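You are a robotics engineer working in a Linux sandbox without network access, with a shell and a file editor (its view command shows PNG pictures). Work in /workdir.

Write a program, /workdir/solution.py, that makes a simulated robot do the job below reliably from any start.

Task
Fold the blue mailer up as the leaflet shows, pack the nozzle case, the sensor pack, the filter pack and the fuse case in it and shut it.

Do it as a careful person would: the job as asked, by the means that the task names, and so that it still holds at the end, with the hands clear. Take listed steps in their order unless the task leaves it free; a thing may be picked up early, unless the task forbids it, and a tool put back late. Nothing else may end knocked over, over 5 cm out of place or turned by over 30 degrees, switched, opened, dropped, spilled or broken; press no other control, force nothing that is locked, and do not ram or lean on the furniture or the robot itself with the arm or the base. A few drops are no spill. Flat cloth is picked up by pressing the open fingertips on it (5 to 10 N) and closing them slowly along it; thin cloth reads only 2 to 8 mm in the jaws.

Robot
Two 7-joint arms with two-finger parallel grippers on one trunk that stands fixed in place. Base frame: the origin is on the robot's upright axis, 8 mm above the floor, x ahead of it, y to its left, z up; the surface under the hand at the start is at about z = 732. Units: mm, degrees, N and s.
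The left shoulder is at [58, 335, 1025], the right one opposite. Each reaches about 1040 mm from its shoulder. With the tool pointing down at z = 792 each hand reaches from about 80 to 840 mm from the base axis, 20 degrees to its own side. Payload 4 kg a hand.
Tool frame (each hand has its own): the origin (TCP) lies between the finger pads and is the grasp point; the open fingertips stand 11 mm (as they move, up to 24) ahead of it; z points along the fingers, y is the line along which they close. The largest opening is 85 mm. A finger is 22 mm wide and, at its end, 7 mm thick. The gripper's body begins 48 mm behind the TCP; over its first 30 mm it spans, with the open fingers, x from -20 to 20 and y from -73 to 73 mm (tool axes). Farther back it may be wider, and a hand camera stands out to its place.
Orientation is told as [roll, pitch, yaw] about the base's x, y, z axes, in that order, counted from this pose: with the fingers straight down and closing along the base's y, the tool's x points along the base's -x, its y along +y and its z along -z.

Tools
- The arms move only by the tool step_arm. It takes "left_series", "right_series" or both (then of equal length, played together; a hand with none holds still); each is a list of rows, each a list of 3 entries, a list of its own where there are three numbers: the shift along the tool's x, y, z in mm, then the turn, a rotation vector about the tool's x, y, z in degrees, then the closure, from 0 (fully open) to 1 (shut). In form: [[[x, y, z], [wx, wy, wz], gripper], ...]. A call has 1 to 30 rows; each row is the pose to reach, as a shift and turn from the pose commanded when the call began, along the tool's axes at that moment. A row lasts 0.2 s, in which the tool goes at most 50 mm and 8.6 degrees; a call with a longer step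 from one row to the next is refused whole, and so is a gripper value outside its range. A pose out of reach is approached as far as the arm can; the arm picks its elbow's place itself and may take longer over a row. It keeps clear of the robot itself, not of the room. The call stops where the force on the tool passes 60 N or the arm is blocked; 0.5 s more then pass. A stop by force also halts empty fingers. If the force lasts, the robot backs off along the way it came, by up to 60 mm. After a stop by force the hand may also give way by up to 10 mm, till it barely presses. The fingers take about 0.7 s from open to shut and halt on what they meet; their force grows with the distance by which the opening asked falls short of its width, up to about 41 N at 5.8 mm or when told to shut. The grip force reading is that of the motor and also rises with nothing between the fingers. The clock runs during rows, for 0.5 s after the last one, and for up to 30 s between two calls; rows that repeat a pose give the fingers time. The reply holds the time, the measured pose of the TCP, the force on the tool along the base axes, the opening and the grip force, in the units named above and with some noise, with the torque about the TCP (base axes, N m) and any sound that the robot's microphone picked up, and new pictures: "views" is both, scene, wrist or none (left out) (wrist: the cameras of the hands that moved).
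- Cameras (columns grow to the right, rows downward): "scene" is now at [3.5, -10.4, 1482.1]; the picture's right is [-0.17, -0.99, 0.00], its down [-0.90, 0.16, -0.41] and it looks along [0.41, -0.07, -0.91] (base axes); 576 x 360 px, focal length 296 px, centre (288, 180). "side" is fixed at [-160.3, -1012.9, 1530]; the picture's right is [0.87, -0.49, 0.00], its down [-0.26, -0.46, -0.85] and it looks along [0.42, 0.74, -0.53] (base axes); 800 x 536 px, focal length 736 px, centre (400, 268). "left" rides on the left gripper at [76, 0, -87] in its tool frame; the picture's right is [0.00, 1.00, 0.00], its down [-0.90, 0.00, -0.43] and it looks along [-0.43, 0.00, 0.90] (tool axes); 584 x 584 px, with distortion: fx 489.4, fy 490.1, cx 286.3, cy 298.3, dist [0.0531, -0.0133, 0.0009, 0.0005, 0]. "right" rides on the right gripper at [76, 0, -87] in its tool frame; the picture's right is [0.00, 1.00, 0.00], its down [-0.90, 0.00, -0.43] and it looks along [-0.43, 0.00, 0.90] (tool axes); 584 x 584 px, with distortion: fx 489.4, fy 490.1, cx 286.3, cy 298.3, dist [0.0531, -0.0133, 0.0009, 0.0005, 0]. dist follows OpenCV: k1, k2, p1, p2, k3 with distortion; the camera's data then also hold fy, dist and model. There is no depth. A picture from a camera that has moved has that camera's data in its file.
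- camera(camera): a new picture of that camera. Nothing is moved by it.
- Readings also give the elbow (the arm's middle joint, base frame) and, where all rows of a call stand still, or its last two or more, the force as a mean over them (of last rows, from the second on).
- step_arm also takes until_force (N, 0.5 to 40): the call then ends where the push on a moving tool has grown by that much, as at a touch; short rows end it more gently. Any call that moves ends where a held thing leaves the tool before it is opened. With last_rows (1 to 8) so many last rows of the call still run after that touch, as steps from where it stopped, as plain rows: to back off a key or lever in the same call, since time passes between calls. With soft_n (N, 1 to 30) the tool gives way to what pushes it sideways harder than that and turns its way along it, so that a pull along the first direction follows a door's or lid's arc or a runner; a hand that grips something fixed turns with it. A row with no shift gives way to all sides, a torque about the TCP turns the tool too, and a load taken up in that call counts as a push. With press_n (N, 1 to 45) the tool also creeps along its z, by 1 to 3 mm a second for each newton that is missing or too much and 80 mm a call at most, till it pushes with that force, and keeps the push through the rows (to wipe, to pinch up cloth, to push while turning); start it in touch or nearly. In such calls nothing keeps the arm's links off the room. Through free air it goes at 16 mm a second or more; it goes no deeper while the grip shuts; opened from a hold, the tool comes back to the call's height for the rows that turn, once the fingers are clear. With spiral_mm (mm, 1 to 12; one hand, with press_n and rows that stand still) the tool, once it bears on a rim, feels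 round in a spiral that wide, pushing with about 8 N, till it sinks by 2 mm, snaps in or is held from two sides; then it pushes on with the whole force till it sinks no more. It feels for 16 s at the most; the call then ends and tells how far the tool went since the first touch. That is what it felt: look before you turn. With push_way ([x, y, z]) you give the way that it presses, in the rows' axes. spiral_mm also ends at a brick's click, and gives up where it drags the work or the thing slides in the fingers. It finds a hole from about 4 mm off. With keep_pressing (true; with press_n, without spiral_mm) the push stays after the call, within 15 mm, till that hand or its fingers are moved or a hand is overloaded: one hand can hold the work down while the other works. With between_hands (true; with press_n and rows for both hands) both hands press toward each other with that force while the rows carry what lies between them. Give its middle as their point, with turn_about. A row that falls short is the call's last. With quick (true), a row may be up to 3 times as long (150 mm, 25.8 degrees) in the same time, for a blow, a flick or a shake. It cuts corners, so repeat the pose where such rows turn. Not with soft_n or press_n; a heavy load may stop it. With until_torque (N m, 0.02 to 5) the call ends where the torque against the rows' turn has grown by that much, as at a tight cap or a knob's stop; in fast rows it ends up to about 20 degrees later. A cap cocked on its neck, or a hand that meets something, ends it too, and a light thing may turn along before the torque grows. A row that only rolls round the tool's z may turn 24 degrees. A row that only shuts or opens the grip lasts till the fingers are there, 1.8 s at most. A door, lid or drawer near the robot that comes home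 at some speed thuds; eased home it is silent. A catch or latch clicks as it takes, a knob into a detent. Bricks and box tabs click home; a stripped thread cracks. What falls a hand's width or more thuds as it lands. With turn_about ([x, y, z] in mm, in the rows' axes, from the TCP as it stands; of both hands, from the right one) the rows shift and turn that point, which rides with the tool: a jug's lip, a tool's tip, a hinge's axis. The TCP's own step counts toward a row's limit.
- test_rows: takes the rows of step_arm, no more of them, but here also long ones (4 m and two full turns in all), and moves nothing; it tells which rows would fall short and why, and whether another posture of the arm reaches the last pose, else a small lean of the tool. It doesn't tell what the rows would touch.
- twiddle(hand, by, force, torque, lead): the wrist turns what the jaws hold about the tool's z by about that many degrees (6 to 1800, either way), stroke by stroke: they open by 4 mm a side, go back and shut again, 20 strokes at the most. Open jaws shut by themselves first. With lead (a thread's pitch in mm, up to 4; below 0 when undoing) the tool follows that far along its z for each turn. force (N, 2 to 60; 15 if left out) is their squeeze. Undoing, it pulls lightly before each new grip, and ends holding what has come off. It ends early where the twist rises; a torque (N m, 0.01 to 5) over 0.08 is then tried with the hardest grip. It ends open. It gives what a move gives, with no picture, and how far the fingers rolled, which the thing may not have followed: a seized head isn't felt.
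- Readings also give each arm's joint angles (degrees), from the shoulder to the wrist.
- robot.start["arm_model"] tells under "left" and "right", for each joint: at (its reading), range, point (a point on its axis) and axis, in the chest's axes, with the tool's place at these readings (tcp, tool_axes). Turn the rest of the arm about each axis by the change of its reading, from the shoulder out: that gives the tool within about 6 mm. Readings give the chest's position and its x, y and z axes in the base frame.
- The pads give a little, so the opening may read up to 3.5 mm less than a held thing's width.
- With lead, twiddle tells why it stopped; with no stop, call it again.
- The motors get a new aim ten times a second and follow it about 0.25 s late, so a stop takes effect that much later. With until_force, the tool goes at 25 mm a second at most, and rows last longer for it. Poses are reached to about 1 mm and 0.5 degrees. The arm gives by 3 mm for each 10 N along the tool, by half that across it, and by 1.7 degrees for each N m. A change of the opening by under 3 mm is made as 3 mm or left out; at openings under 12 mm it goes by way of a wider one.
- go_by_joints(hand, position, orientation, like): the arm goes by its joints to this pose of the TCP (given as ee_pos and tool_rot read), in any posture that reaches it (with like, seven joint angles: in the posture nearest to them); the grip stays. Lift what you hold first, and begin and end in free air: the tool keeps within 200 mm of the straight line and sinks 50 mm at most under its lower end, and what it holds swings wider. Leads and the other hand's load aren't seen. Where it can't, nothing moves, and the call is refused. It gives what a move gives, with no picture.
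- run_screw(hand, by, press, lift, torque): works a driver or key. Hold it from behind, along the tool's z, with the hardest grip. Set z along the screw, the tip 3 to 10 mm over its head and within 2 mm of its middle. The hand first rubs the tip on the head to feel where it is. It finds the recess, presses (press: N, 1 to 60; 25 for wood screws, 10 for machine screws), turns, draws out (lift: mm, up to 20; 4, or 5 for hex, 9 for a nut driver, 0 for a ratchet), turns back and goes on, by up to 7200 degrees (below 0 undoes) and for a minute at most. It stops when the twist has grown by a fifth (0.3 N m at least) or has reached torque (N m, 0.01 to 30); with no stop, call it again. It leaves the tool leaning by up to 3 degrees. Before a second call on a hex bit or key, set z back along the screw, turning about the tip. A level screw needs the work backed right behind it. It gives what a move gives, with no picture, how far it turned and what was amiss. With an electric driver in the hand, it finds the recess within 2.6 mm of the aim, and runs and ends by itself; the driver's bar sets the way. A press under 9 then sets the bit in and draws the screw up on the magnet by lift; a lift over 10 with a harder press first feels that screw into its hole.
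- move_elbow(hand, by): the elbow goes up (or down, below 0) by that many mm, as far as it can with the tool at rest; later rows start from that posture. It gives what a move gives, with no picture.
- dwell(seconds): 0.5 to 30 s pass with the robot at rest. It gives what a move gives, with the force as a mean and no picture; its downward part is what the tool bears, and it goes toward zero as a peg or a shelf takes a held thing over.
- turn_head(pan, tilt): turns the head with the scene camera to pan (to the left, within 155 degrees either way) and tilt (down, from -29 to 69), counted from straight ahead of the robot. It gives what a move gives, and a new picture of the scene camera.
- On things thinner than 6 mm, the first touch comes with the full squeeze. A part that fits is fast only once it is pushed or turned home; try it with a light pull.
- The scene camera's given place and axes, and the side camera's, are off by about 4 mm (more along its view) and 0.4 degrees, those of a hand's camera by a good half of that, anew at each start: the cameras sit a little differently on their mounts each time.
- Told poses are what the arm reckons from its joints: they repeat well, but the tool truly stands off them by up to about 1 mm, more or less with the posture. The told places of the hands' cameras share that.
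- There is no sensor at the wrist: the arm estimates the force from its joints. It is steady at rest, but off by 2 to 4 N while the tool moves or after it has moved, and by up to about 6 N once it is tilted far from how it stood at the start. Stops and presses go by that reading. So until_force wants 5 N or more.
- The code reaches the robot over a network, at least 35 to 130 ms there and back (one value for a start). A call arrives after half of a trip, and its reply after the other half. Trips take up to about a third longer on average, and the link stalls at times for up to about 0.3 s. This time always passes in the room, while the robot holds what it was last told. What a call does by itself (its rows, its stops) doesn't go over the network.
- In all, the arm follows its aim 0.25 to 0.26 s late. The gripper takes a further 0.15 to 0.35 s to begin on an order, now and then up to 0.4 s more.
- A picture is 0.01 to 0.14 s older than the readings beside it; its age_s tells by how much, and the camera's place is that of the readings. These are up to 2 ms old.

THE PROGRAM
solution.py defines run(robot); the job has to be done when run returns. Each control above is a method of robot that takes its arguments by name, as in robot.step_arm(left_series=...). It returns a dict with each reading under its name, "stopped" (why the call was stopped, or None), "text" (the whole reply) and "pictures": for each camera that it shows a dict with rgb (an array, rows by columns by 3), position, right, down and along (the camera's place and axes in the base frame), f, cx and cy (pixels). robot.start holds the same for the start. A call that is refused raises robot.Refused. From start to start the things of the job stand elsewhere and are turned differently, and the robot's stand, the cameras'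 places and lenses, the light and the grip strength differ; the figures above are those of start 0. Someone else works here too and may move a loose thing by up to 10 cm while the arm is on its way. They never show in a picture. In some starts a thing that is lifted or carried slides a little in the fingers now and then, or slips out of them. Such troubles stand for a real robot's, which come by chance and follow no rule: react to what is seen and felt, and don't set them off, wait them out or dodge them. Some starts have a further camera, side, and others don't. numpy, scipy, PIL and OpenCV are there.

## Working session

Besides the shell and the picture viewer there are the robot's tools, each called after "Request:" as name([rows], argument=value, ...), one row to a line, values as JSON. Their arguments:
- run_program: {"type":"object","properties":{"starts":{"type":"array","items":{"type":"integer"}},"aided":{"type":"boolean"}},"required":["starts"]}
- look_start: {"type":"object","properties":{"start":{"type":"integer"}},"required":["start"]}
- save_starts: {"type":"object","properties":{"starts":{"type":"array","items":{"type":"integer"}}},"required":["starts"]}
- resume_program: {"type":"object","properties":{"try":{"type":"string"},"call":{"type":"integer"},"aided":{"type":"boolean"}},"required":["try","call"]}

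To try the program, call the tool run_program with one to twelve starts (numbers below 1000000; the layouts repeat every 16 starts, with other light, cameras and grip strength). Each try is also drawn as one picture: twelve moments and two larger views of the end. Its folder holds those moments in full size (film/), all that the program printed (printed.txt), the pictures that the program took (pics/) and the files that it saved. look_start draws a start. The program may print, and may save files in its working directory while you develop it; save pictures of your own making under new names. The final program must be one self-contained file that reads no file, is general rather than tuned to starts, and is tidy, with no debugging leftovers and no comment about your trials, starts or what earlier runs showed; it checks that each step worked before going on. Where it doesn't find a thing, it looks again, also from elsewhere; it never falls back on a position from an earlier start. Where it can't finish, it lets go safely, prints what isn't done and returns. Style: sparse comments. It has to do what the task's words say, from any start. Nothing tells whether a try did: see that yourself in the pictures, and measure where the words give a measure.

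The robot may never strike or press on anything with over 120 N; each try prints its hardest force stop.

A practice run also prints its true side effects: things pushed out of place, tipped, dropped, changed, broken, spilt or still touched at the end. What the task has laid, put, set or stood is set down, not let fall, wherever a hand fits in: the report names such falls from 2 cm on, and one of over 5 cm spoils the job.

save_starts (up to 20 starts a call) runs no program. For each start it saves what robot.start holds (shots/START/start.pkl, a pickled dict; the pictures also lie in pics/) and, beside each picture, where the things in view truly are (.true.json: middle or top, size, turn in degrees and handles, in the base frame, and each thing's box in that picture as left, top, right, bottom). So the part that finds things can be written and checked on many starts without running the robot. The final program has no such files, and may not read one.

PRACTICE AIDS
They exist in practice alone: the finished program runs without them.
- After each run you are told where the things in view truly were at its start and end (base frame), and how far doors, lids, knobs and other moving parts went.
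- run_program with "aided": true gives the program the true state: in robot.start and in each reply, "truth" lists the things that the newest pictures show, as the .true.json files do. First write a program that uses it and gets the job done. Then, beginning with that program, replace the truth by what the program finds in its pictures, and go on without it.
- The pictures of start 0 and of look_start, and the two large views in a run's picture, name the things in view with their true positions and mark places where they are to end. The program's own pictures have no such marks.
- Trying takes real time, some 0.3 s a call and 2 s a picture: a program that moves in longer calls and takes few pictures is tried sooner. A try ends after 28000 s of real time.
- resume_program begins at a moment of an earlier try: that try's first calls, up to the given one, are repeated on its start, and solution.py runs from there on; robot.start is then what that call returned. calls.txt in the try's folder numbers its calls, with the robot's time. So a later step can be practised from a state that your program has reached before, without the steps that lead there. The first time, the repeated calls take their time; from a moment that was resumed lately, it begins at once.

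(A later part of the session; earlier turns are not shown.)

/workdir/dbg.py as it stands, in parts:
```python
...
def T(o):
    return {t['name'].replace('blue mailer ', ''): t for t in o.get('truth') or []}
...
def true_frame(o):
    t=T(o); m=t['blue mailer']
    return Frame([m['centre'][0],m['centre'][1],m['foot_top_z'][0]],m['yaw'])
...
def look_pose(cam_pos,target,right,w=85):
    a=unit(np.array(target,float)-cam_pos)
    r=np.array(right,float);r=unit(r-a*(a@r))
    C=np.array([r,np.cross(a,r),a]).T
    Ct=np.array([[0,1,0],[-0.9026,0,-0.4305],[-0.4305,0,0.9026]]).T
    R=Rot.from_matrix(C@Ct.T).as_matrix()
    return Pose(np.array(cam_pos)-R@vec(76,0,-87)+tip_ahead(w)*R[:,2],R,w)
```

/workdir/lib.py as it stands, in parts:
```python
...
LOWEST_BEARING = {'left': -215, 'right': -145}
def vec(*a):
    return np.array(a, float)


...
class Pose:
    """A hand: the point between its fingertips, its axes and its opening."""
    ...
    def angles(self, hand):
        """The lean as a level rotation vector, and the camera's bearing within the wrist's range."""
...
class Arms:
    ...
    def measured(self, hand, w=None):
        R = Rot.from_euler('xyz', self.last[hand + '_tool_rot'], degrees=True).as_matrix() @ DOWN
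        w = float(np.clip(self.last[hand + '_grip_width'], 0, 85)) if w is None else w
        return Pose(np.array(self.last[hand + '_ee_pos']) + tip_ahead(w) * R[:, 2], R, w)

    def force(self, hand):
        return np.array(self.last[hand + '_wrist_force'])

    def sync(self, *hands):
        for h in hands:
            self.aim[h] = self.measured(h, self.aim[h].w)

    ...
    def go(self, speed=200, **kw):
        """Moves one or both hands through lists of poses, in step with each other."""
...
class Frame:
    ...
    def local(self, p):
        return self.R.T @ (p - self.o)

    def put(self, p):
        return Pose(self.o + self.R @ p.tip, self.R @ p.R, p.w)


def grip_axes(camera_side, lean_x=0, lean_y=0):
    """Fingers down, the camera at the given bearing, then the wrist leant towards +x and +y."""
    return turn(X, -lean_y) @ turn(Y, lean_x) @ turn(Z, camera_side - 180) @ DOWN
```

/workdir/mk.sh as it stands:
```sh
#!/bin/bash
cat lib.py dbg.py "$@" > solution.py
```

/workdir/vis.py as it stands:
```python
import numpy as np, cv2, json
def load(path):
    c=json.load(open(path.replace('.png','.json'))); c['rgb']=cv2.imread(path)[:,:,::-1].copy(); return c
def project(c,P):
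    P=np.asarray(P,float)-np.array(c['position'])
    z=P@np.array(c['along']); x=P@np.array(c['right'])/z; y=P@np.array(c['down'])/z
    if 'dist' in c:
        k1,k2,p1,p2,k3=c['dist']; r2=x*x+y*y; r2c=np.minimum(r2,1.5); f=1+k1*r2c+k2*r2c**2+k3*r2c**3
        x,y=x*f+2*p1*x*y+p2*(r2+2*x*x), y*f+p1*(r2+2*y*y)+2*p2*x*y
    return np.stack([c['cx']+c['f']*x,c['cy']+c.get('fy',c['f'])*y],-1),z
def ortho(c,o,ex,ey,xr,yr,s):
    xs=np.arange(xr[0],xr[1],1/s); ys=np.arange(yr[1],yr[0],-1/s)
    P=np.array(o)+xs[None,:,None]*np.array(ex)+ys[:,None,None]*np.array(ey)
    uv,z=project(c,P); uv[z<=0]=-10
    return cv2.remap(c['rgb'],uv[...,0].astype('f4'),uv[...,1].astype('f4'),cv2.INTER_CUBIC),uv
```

```bash
cd /workdir
cat > e1.py <<'E'
def run(robot):
    A=Arms(robot)
    tip=vec(480,-80,900)
    cam=look_pose(tip+vec(0,260,60),tip+vec(0,0,60),[1,0,0])
    print(cam.tip,cam.angles('left'))
    A.go(left=cam,right=Pose(tip,grip_axes(180-90),0)); print(A.last['text'][-300:])
    import json
    out=[]
    for b,w in ((180,0),(180,40),(180,85),(90,0)):
        A.go(right=[Pose(tip,grip_axes(b-90),w)]*4)
        o=robot.camera(camera='left'); m=A.measured('right')
        p=o['pictures']['left']
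        k=len(out); out.append(dict(tip=m.tip.tolist(),R=m.R.tolist(),w=m.w))
    json.dump(out,open('poses.json','w'))
E
./mk.sh e1.py
```

```text
(no output)
```

Request:
run_program(starts=[14])

```text
start 14: the program ran to its end; ended at 18 s after 10 calls; force stops 0; side effects: none; picture: runs/015_start14/film.png
truly, at the start (base frame, mm): blue mailer middle [544.0, 34.0, 748.0], turned -101.0 degrees; nozzle case middle [778.0, 274.0, 754.0], turned -15.0 degrees; blue mailer inside top [548.0, 34.0, 749.0], turned -101.0 degrees; sensor pack middle [649.0, 326.0, 755.0], turned -52.0 degrees; filter pack middle [415.0, -312.0, 754.0], turned 150.0 degrees; fuse case middle [515.0, -245.0, 754.0], turned -119.0 degrees; blue mailer right inner wall middle [509.0, -152.0, 748.0], turned to 0.0 degrees (shut 90.0, open 0.0); blue mailer right wall top middle [514.0, -122.0, 748.0], turned to 0.0 degrees (shut 90.0, open 0.0); blue mailer right outer wall middle [520.0, -90.0, 748.0], turned to -0.0 degrees (shut 90.0, open 0.0); blue mailer right back ear middle [604.0, -99.0, 748.0], turned to 0.0 degrees (shut 90.0, open 0.0); blue mailer left front ear middle [485.0, 168.0, 748.0], turned to -0.0 degrees (shut 90.0, open 0.0); blue mailer right front ear middle [440.0, -68.0, 748.0], turned to -0.0 degrees (shut 90.0, open 0.0); blue mailer left wall top middle [574.0, 190.0, 748.0], turned to 0.0 degrees (shut 90.0, open 0.0); blue mailer left inner wall middle [580.0, 221.0, 748.0], turned to 0.0 degrees (shut 90.0, open 0.0); blue mailer left outer wall middle [568.0, 159.0, 748.0], turned to -0.0 degrees (shut 90.0, open 0.0); blue mailer right lid wing middle [690.0, -103.0, 748.0], turned to 0.0 degrees (shut 90.0, open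 0.0)
truly, at the end (base frame, mm): blue mailer middle [544.0, 34.0, 748.0], turned -101.0 degrees; nozzle case middle [778.0, 274.0, 754.0], turned -15.0 degrees; blue mailer inside top [548.0, 34.0, 749.0], turned -101.0 degrees; sensor pack middle [649.0, 326.0, 755.0], turned -52.0 degrees; filter pack middle [415.0, -312.0, 754.0], turned 150.0 degrees; fuse case middle [515.0, -245.0, 754.0], turned -119.0 degrees; blue mailer right outer wall middle [520.0, -90.0, 748.0], turned to -0.0 degrees (shut 90.0, open 0.0); blue mailer right front ear middle [440.0, -68.0, 748.0], turned to -0.0 degrees (shut 90.0, open 0.0); blue mailer right wall top middle [514.0, -122.0, 748.0], turned to 0.0 degrees (shut 90.0, open 0.0); blue mailer right inner wall middle [509.0, -152.0, 748.0], turned to 0.0 degrees (shut 90.0, open 0.0); blue mailer right back ear middle [604.0, -99.0, 748.0], turned to 0.0 degrees (shut 90.0, open 0.0); blue mailer front wall middle [461.0, 50.0, 748.0], turned to 0.0 degrees (shut 90.0, open 0.0); blue mailer back wall middle [628.0, 18.0, 748.0], turned to -0.0 degrees (shut 90.0, open 0.0); blue mailer left front ear middle [485.0, 168.0, 748.0], turned to -0.0 degrees (shut 90.0, open 0.0); blue mailer left outer wall middle [568.0, 159.0, 748.0], turned to -0.0 degrees (shut 90.0, open 0.0); blue mailer right lid wing middle [690.0, -103.0, 748.0], turned to 0.0 degrees (shut 90.0, open 0.0)
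truly, parts that move: blue mailer right inner wall turns from 90 (shut) to 0 (open) degrees: 0 at the start, 0 to 0 on the way, 0 at the end; blue mailer right wall top turns from 90 (shut) to 0 (open) degrees: 0 at the start, 0 to 0 on the way, 0 at the end; blue mailer right outer wall turns from 90 (shut) to 0 (open) degrees: -0 at the start, -0 to -0 on the way, -0 at the end; blue mailer right back ear turns from 90 (shut) to 0 (open) degrees: 0 at the start, 0 to 0 on the way, 0 at the end; blue mailer left front ear turns from 90 (shut) to 0 (open) degrees: -0 at the start, -0 to -0 on the way, -0 at the end; blue mailer right front ear turns from 90 (shut) to 0 (open) degrees: -0 at the start, -0 to -0 on the way, -0 at the end; blue mailer left wall top turns from 90 (shut) to 0 (open) degrees: 0 at the start, 0 to 0 on the way, 0 at the end; blue mailer left inner wall turns from 90 (shut) to 0 (open) degrees: 0 at the start, 0 to 0 on the way, 0 at the end
[480.          58.84487686 986.41631494] [-6.45009368e+01  7.93386154e-15  9.00000000e+01]
 47.3]
right_elbow: [279.9, -272.0, 1378.8]
left joints allow a turn about the tool's z of: [340.0, -130.0]
right joints allow a turn about the tool's z of: [290.0, -170.0]
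chest position: [-0.0, 0.1, 1024.8]
chest axes: [[1.0, 0.0, 0.0], [0.0, 1.0, 0.0], [0.0, 0.0, 1.0]]
head pan, tilt: [3.8, 45.9]
```

```bash
cd /workdir; ls runs/015_start14 runs/015_start14/pics | tr '\n' ' '; python3 -c "
from vis import *
import glob
P=json.load(open(glob.glob('runs/015_start14/**/poses.json',recursive=True)[0]))
fs=sorted(glob.glob('runs/015_start14/pics/*left.png'))[1:]
outs=[]
s=3.5
for p,f in zip(P,fs):
    c=load(f); R=np.array(p['R']); tip=np.array(p['tip'])
    near=11 if len(outs)<3 else 7
    im,uv=ortho(c,tip+np.array([0,near,0]),[1,0,0],[0,0,1],(-115,115),(-15,190),s)
    im=(255*(im/255.)**0.55).astype('u1')[:,:,::-1].copy()
    for x in range(-110,115,10):
        u=int((x+115)*s); cv2.line(im,(u,0),(u,im.shape[0]),(0,200,200) if x%50==0 else (120,120,120),1) if x%20==0 or x%50==0 else 0; cv2.putText(im,str(x),(u+2,12),0,0.35,(0,0,255),1) if x%20==0 else 0
    for y in range(0,190,20):
        v=int((190-y)*s); cv2.line(im,(0,v),(im.shape[1],v),(120,120,120),1); cv2.putText(im,str(y),(2,v-2),0,0.4,(0,0,255),1)
    outs.append(im)
cv2.imwrite('v/a.png',np.vstack([np.hstack(outs[:2]),np.hstack(outs[2:])]))
"
```

```text
runs/015_start14: calls.txt film film.png pics poses.json printed.txt solution.py  runs/015_start14/pics: 000_left.json 000_left.png 000_right.json 000_right.png 000_scene.json 000_scene.png 000_side.json 000_side.png 005_left.json 005_left.png 008_left.json 008_left.png 010_left.json 010_left.png 013_left.json 013_left.png 
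```

View /workdir/v/a.png

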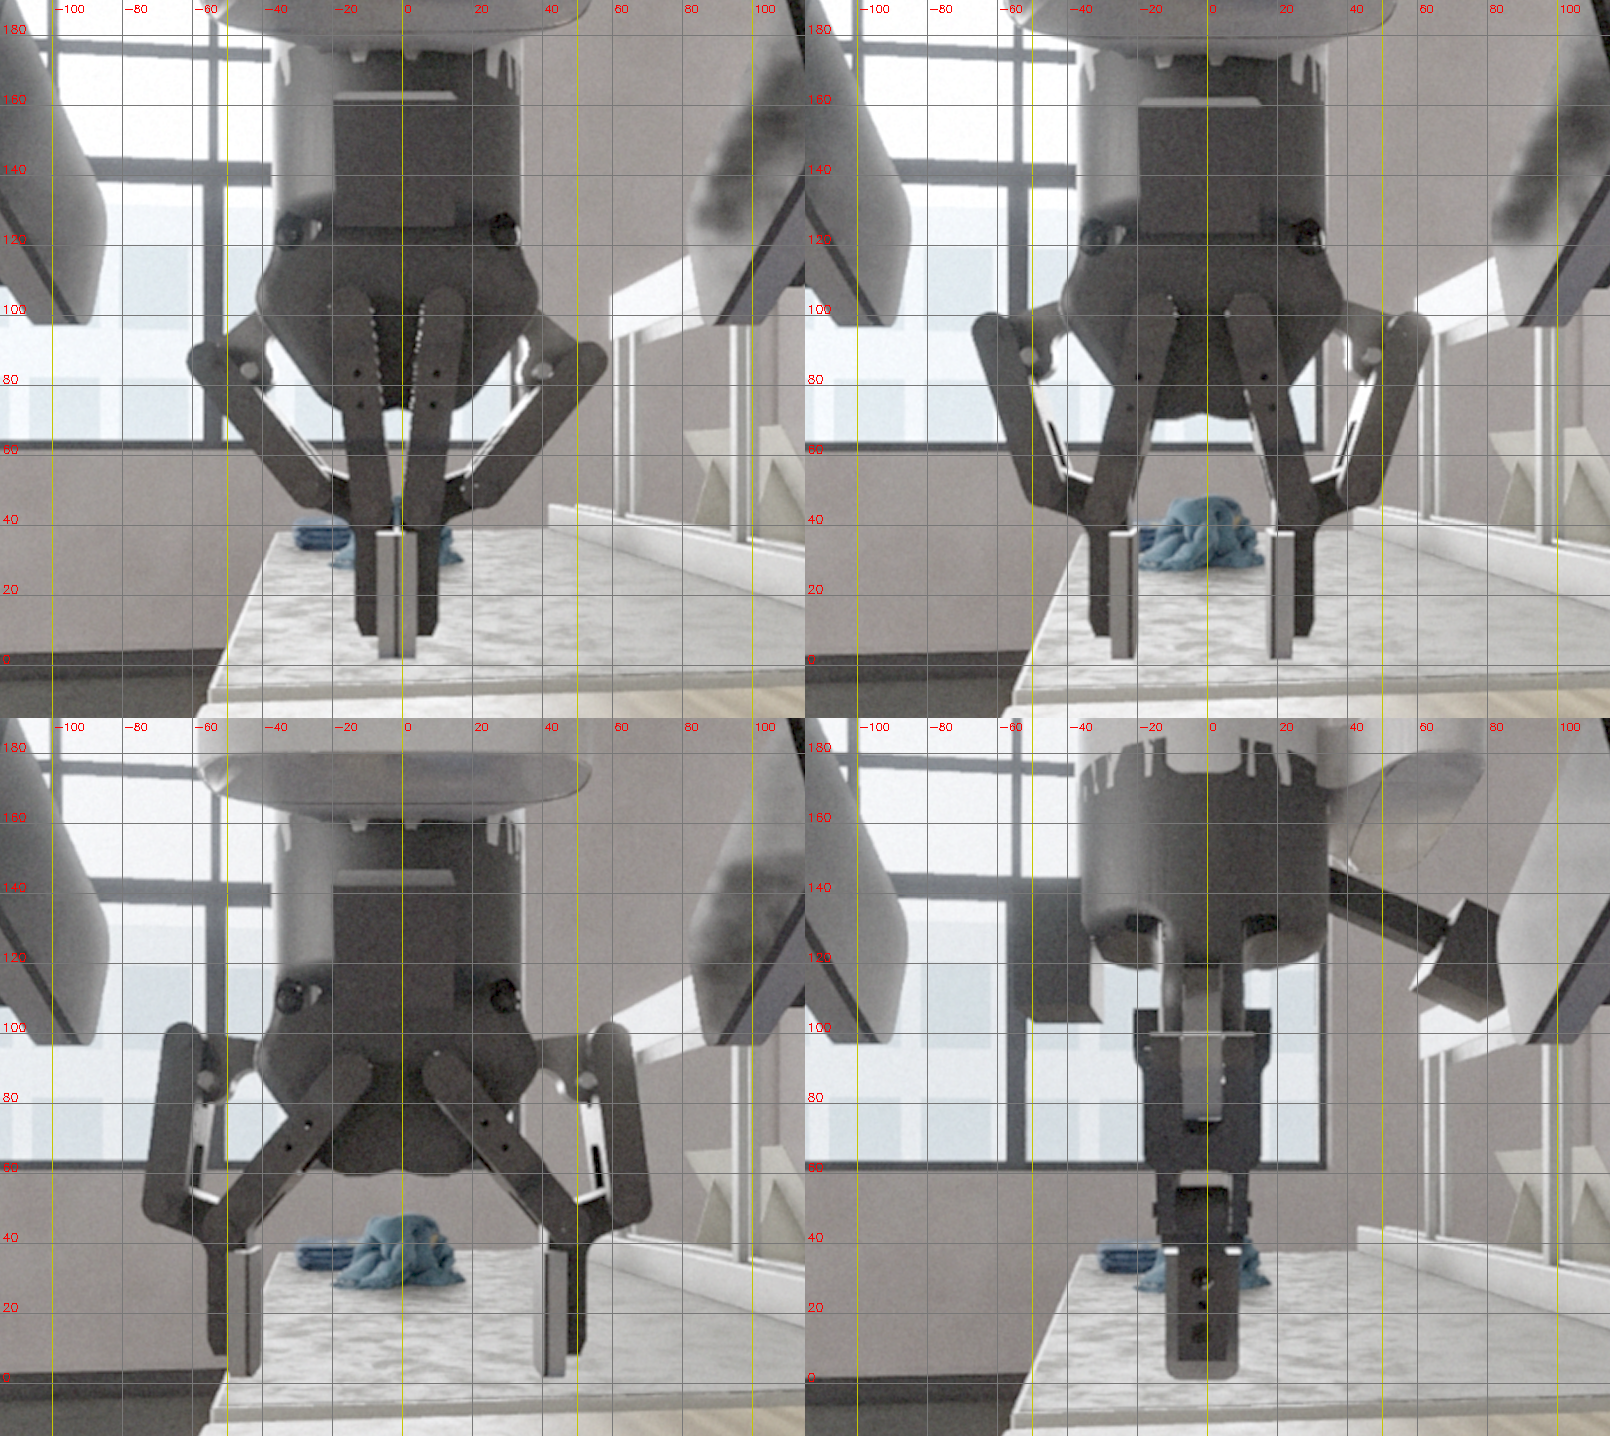

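```bash
cd /workdir
cat > e1.py <<'E'
def run(robot):
    A=Arms(robot); F=true_frame(robot.start); P=lambda x,y,z,R,w=0:F.put(Pose([x,y,z],R,w))
    RL=grip_axes(0,-25,0); RR=grip_axes(90,3,0)
    w=60
    yv=RR[:,1]*np.sign(RR[0,1])
    def Q(x,z,w=60,y=-80): return F.put(Pose(vec(x,y,z)-yv*w/2,RR,w))
    def me(): return F.local(A.measured('right',w).tip)+yv*w/2
    A.go(left=P(-30,-62,150,RL,85),right=Q(153,150))
    A.sync('left','right')
    A.go(left=P(-30,-62,9,RL,85))
    A.go(left=[P(-30,-62,9,RL,85)]*8,press_n=20,keep_pressing=True,push_way=(A.aim['left'].R.T@-Z).tolist())
    A.go(right=[Q(153,8)])
    A.go(speed=10,right=Q(153,-8),until_force=5); z0=me()[2]; s=''
    for x in np.arange(150,140,-1.):
        A.go(speed=5,right=[Q(x,z0-.3)]*2); m=me(); f=F.R.T@A.force('right')
        if f[0]>6.5 or m[2]-z0>1.2: break
    L=53
    def edge(a,sink=0):
        c=(148-x)+1; a=np.radians(a); return Q(95+(L-c+1)*np.cos(a),z0+(L-c+1)*np.sin(a)-sink)
    now=lambda:T(A.last).get('right front ear',{}).get('now',-99)
    A.go(speed=20,right=[edge(a) for a in range(4,41,4)]); n=now()
    A.go(right=[Q(155,35),Q(155,3)]); s='%.1f->%.1f'%(n,now())
    if now()<3: print(s); return
    def face(a,r=44):
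        if a<=90: a=np.radians(a); return Q(95+53*np.cos(a)+1*np.sin(a),max(2,min(53*np.sin(a)-4-6*np.sin(a),43)))
        a=np.radians(a); return Q(95+r*np.cos(a)+1*np.sin(a),1+r*np.sin(a)-1*np.cos(a))
    for top in (60,90,120,145):
        A.go(speed=80,right=[face(a) for a in range(max(10,int(now())//5*5-10),top+1,5)]); n=now()
        A.go(speed=80,right=[face(a) for a in range(top,int(top*.7-25),-5)])
        s+='  %.1f->%.1f'%(n,now())
    print(s)
E
./mk.sh e1.py
```

```text
(no output)
```

Request:
run_program(starts=[14,27,6], aided=true)

```text
start 14: the program ran to its end; ended at 55 s after 24 calls; force stops 0; side effects: spares mailer is still touched; spares mailer front is still touched; spares mailer right front ear is still touched; picture: runs/016_start14/film.png
truly, at the start (base frame, mm): blue mailer middle [544.0, 34.0, 748.0], turned -101.0 degrees; nozzle case middle [778.0, 274.0, 754.0], turned -15.0 degrees; blue mailer inside top [548.0, 34.0, 749.0], turned -101.0 degrees; sensor pack middle [649.0, 326.0, 755.0], turned -52.0 degrees; filter pack middle [415.0, -312.0, 754.0], turned 150.0 degrees; fuse case middle [515.0, -245.0, 754.0], turned -119.0 degrees; blue mailer right inner wall middle [509.0, -152.0, 748.0], turned to 0.0 degrees (shut 90.0, open 0.0); blue mailer right wall top middle [514.0, -122.0, 748.0], turned to 0.0 degrees (shut 90.0, open 0.0); blue mailer right outer wall middle [520.0, -90.0, 748.0], turned to -0.0 degrees (shut 90.0, open 0.0); blue mailer right back ear middle [604.0, -99.0, 748.0], turned to 0.0 degrees (shut 90.0, open 0.0); blue mailer left front ear middle [485.0, 168.0, 748.0], turned to -0.0 degrees (shut 90.0, open 0.0); blue mailer right front ear middle [440.0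, -68.0, 748.0], turned to -0.0 degrees (shut 90.0, open 0.0); blue mailer left wall top middle [574.0, 190.0, 748.0], turned to 0.0 degrees (shut 90.0, open 0.0); blue mailer left inner wall middle [580.0, 221.0, 748.0], turned to 0.0 degrees (shut 90.0, open 0.0); blue mailer left outer wall middle [568.0, 159.0, 748.0], turned to -0.0 degrees (shut 90.0, open 0.0); blue mailer right lid wing middle [690.0, -103.0, 748.0], turned to 0.0 degrees (shut 90.0, open 0.0)
truly, at the end (base frame, mm): blue mailer middle [549.0, 39.0, 748.0], turned -101.0 degrees; nozzle case middle [778.0, 274.0, 754.0], turned -15.0 degrees; blue mailer inside top [553.0, 38.0, 749.0], turned -101.0 degrees; sensor pack middle [649.0, 326.0, 755.0], turned -52.0 degrees; filter pack middle [415.0, -312.0, 754.0], turned 150.0 degrees; fuse case middle [515.0, -245.0, 754.0], turned -119.0 degrees; blue mailer right front ear middle [448.0, -46.0, 772.0], turned to 73.7 degrees (shut 90.0, open 0.0); blue mailer front wall middle [466.0, 54.0, 748.0], turned to -0.0 degrees (shut 90.0, open 0.0); blue mailer left front ear middle [489.0, 172.0, 748.0], turned to 0.0 degrees (shut 90.0, open 0.0); blue mailer left outer wall middle [572.0, 164.0, 748.0], turned to 0.0 degrees (shut 90.0, open 0.0); blue mailer right outer wall middle [526.0, -86.0, 748.0], turned to 0.0 degrees (shut 90.0, open 0.0); blue mailer right wall top middle [520.0, -117.0, 748.0], turned to 0.0 degrees (shut 90.0, open 0.0); blue mailer left wall top middle [578.0, 195.0, 748.0], turned to -0.0 degrees (shut 90.0, open 0.0); blue mailer right inner wall middle [514.0, -148.0, 748.0], turned to 0.0 degrees (shut 90.0, open 0.0); blue mailer back wall middle [633.0, 23.0, 748.0], turned to 0.0 degrees (shut 90.0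, open 0.0); blue mailer left inner wall middle [584.0, 226.0, 748.0], turned to -0.0 degrees (shut 90.0, open 0.0)
truly, parts that move: blue mailer right inner wall turns from 90 (shut) to 0 (open) degrees: 0 at the start, 0 to 0 on the way, 0 at the end; blue mailer right wall top turns from 90 (shut) to 0 (open) degrees: 0 at the start, 0 to 0 on the way, 0 at the end; blue mailer right outer wall turns from 90 (shut) to 0 (open) degrees: -0 at the start, -0 to -0 on the way, 0 at the end; blue mailer right back ear turns from 90 (shut) to 0 (open) degrees: 0 at the start, 0 to 0 on the way, 0 at the end; blue mailer left front ear turns from 90 (shut) to 0 (open) degrees: -0 at the start, -0 to -0 on the way, 0 at the end; blue mailer right front ear turns from 90 (shut) to 0 (open) degrees: -0 at the start, -0 to 118.6 on the way, 73.7 at the end; blue mailer left wall top turns from 90 (shut) to 0 (open) degrees: 0 at the start, 0 to 0 on the way, -0 at the end; blue mailer left inner wall turns from 90 (shut) to 0 (open) degrees: 0 at the start, 0 to 0 on the way, -0 at the end
35.1->12.1  51.7->23.9  86.9->42.7  103.5->54.2  118.6->73.6

start 27: the program ran to its end; ended at 50 s after 22 calls; force stops 0; side effects: spares mailer is still touched; spares mailer front is still touched; spares mailer right front ear is still touched; picture: runs/016_start27/film.png
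truly, at the start (base frame, mm): blue mailer middle [450.0, -12.0, 733.0], turned -85.0 degrees; nozzle case middle [554.0, 310.0, 740.0], turned 117.0 degrees; blue mailer inside top [454.0, -12.0, 735.0], turned -85.0 degrees; sensor pack middle [669.0, 152.0, 740.0], turned 82.0 degrees; filter pack middle [373.0, -278.0, 740.0], turned 125.0 degrees; fuse case middle [466.0, -384.0, 740.0], turned 49.0 degrees; blue mailer right inner wall middle [466.0, -202.0, 733.0], turned to 0.0 degrees (shut 90.0, open 0.0); blue mailer right wall top middle [464.0, -171.0, 733.0], turned to 0.0 degrees (shut 90.0, open 0.0); blue mailer right outer wall middle [461.0, -139.0, 733.0], turned to -0.0 degrees (shut 90.0, open 0.0); blue mailer right back ear middle [544.0, -124.0, 733.0], turned to 0.0 degrees (shut 90.0, open 0.0); blue mailer right front ear middle [377.0, -139.0, 733.0], turned to -0.0 degrees (shut 90.0, open 0.0); blue mailer right lid wing middle [628.0, -105.0, 733.0], turned to 0.0 degrees (shut 90.0, open 0.0); blue mailer left wall top middle [436.0, 146.0, 733.0], turned to 0.0 degrees (shut 90.0, open 0.0); blue mailer left outer wall middle [438.0, 114.0, 733.0], turned to -0.0 degrees (shut 90.0, open 0.0); blue mailer left inner wall middle [433.0, 177.0, 733.0], turned to 0.0 degrees (shut 90.0, open 0.0); blue mailer left back ear middle [522.0, 114.0, 733.0], turned to 0.0 degrees (shut 90.0, open 0.0)
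truly, at the end (base frame, mm): blue mailer middle [451.0, -10.0, 733.0], turned -85.0 degrees; nozzle case middle [554.0, 310.0, 740.0], turned 117.0 degrees; blue mailer inside top [455.0, -9.0, 735.0], turned -85.0 degrees; sensor pack middle [669.0, 152.0, 740.0], turned 82.0 degrees; filter pack middle [373.0, -278.0, 740.0], turned 125.0 degrees; fuse case middle [466.0, -384.0, 740.0], turned 49.0 degrees; blue mailer right front ear middle [377.0, -118.0, 757.0], turned to 76.6 degrees (shut 90.0, open 0.0); blue mailer front wall middle [367.0, -17.0, 733.0], turned to -0.0 degrees (shut 90.0, open 0.0); blue mailer left front ear middle [357.0, 102.0, 733.0], turned to 0.0 degrees (shut 90.0, open 0.0); blue mailer left outer wall middle [440.0, 117.0, 733.0], turned to 0.0 degrees (shut 90.0, open 0.0); blue mailer right outer wall middle [463.0, -136.0, 733.0], turned to 0.0 degrees (shut 90.0, open 0.0); blue mailer right wall top middle [466.0, -168.0, 733.0], turned to 0.0 degrees (shut 90.0, open 0.0); blue mailer left wall top middle [437.0, 149.0, 733.0], turned to -0.0 degrees (shut 90.0, open 0.0); blue mailer right inner wall middle [469.0, -199.0, 733.0], turned to -0.0 degrees (shut 90.0, open 0.0); blue mailer back wall middle [536.0, -2.0, 733.0], turned to -0.0 degrees (shut 90.0, open 0.0); blue mailer left inner wall middle [434.0, 180.0, 733.0], turned to -0.0 degrees (shut 90.0, open 0.0)
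truly, parts that move: blue mailer right inner wall turns from 90 (shut) to 0 (open) degrees: 0 at the start, 0 to 0 on the way, -0 at the end; blue mailer right wall top turns from 90 (shut) to 0 (open) degrees: 0 at the start, 0 to 0 on the way, 0 at the end; blue mailer right outer wall turns from 90 (shut) to 0 (open) degrees: -0 at the start, -0 to -0 on the way, 0 at the end; blue mailer right back ear turns from 90 (shut) to 0 (open) degrees: 0 at the start, 0 to 0 on the way, -0 at the end; blue mailer right front ear turns from 90 (shut) to 0 (open) degrees: -0 at the start, -0 to 119.9 on the way, 76.6 at the end; blue mailer right lid wing turns from 90 (shut) to 0 (open) degrees: 0 at the start, 0 to 0 on the way, 0 at the end; blue mailer left wall top turns from 90 (shut) to 0 (open) degrees: 0 at the start, 0 to 0 on the way, -0 at the end; blue mailer left outer wall turns from 90 (shut) to 0 (open) degrees: -0 at the start, -0 to -0 on the way, 0 at the end
38.3->13.6  53.5->17.6  87.8->42.9  105.9->57.6  119.9->76.6

start 6: the program ran to its end; ended at 43 s after 14 calls; force stops 0; side effects: spares mailer is still touched; spares mailer front is still touched; picture: runs/016_start6/film.png
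truly, at the start (base frame, mm): blue mailer middle [467.0, -77.0, 749.0], turned -80.0 degrees; nozzle case middle [408.0, 214.0, 755.0], turned 73.0 degrees; blue mailer inside top [471.0, -76.0, 750.0], turned -80.0 degrees; sensor pack middle [508.0, 181.0, 756.0], turned 95.0 degrees; filter pack middle [337.0, -460.0, 755.0], turned -88.0 degrees; fuse case middle [543.0, -375.0, 755.0], turned -143.0 degrees; blue mailer right inner wall middle [501.0, -264.0, 749.0], turned to 0.0 degrees (shut 90.0, open 0.0); blue mailer left front ear middle [364.0, 27.0, 749.0], turned to -0.0 degrees (shut 90.0, open 0.0); blue mailer right wall top middle [495.0, -233.0, 749.0], turned to 0.0 degrees (shut 90.0, open 0.0); blue mailer left outer wall middle [445.0, 48.0, 749.0], turned to -0.0 degrees (shut 90.0, open 0.0); blue mailer left wall top middle [440.0, 80.0, 749.0], turned to 0.0 degrees (shut 90.0, open 0.0); blue mailer left inner wall middle [434.0, 111.0, 749.0], turned to 0.0 degrees (shut 90.0, open 0.0); blue mailer right outer wall middle [490.0, -202.0, 749.0], turned to -0.0 degrees (shut 90.0, open 0.0); blue mailer front wall middle [384.0, -91.0, 749.0], turned to 0.0 degrees (shut 90.0, open 0.0); blue mailer right back ear middle [571.0, -180.0, 749.0], turned to 0.0 degrees (shut 90.0, open 0.0); blue mailer left back ear middle [529.0, 56.0, 749.0], turned to 0.0 degrees (shut 90.0, open 0.0)
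truly, at the end (base frame, mm): blue mailer middle [467.0, -77.0, 749.0], turned -80.0 degrees; nozzle case middle [408.0, 214.0, 755.0], turned 73.0 degrees; blue mailer inside top [471.0, -76.0, 750.0], turned -80.0 degrees; sensor pack middle [508.0, 181.0, 756.0], turned 95.0 degrees; filter pack middle [337.0, -460.0, 755.0], turned -88.0 degrees; fuse case middle [543.0, -375.0, 755.0], turned -143.0 degrees; blue mailer front wall middle [384.0, -91.0, 749.0], turned to -0.0 degrees (shut 90.0, open 0.0); blue mailer left front ear middle [364.0, 27.0, 749.0], turned to 0.0 degrees (shut 90.0, open 0.0); blue mailer left outer wall middle [445.0, 48.0, 749.0], turned to 0.0 degrees (shut 90.0, open 0.0); blue mailer right inner wall middle [501.0, -264.0, 749.0], turned to 0.0 degrees (shut 90.0, open 0.0); blue mailer right wall top middle [495.0, -233.0, 749.0], turned to 0.0 degrees (shut 90.0, open 0.0); blue mailer left wall top middle [440.0, 80.0, 749.0], turned to -0.0 degrees (shut 90.0, open 0.0); blue mailer back wall middle [551.0, -62.0, 749.0], turned to -0.0 degrees (shut 90.0, open 0.0); blue mailer right front ear middle [406.0, -209.0, 749.0], turned to 0.0 degrees (shut 90.0, open 0.0); blue mailer right outer wall middle [490.0, -202.0, 749.0], turned to -0.0 degrees (shut 90.0, open 0.0); blue mailer left inner wall middle [434.0, 111.0, 749.0], turned to -0.0 degrees (shut 90.0, open 0.0)
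truly, parts that move: blue mailer right inner wall turns from 90 (shut) to 0 (open) degrees: 0 at the start, 0 to 0 on the way, 0 at the end; blue mailer left front ear turns from 90 (shut) to 0 (open) degrees: -0 at the start, -0 to -0 on the way, 0 at the end; blue mailer right wall top turns from 90 (shut) to 0 (open) degrees: 0 at the start, 0 to 0 on the way, 0 at the end; blue mailer left outer wall turns from 90 (shut) to 0 (open) degrees: -0 at the start, -0 to -0 on the way, 0 at the end; blue mailer left wall top turns from 90 (shut) to 0 (open) degrees: 0 at the start, 0 to 0 on the way, -0 at the end; blue mailer left inner wall turns from 90 (shut) to 0 (open) degrees: 0 at the start, 0 to 0 on the way, -0 at the end; blue mailer right outer wall turns from 90 (shut) to 0 (open) degrees: -0 at the start, -0 to -0 on the way, -0 at the end; blue mailer front wall turns from 90 (shut) to 0 (open) degrees: 0 at the start, 0 to 0 on the way, -0 at the end
0.0->0.0
```

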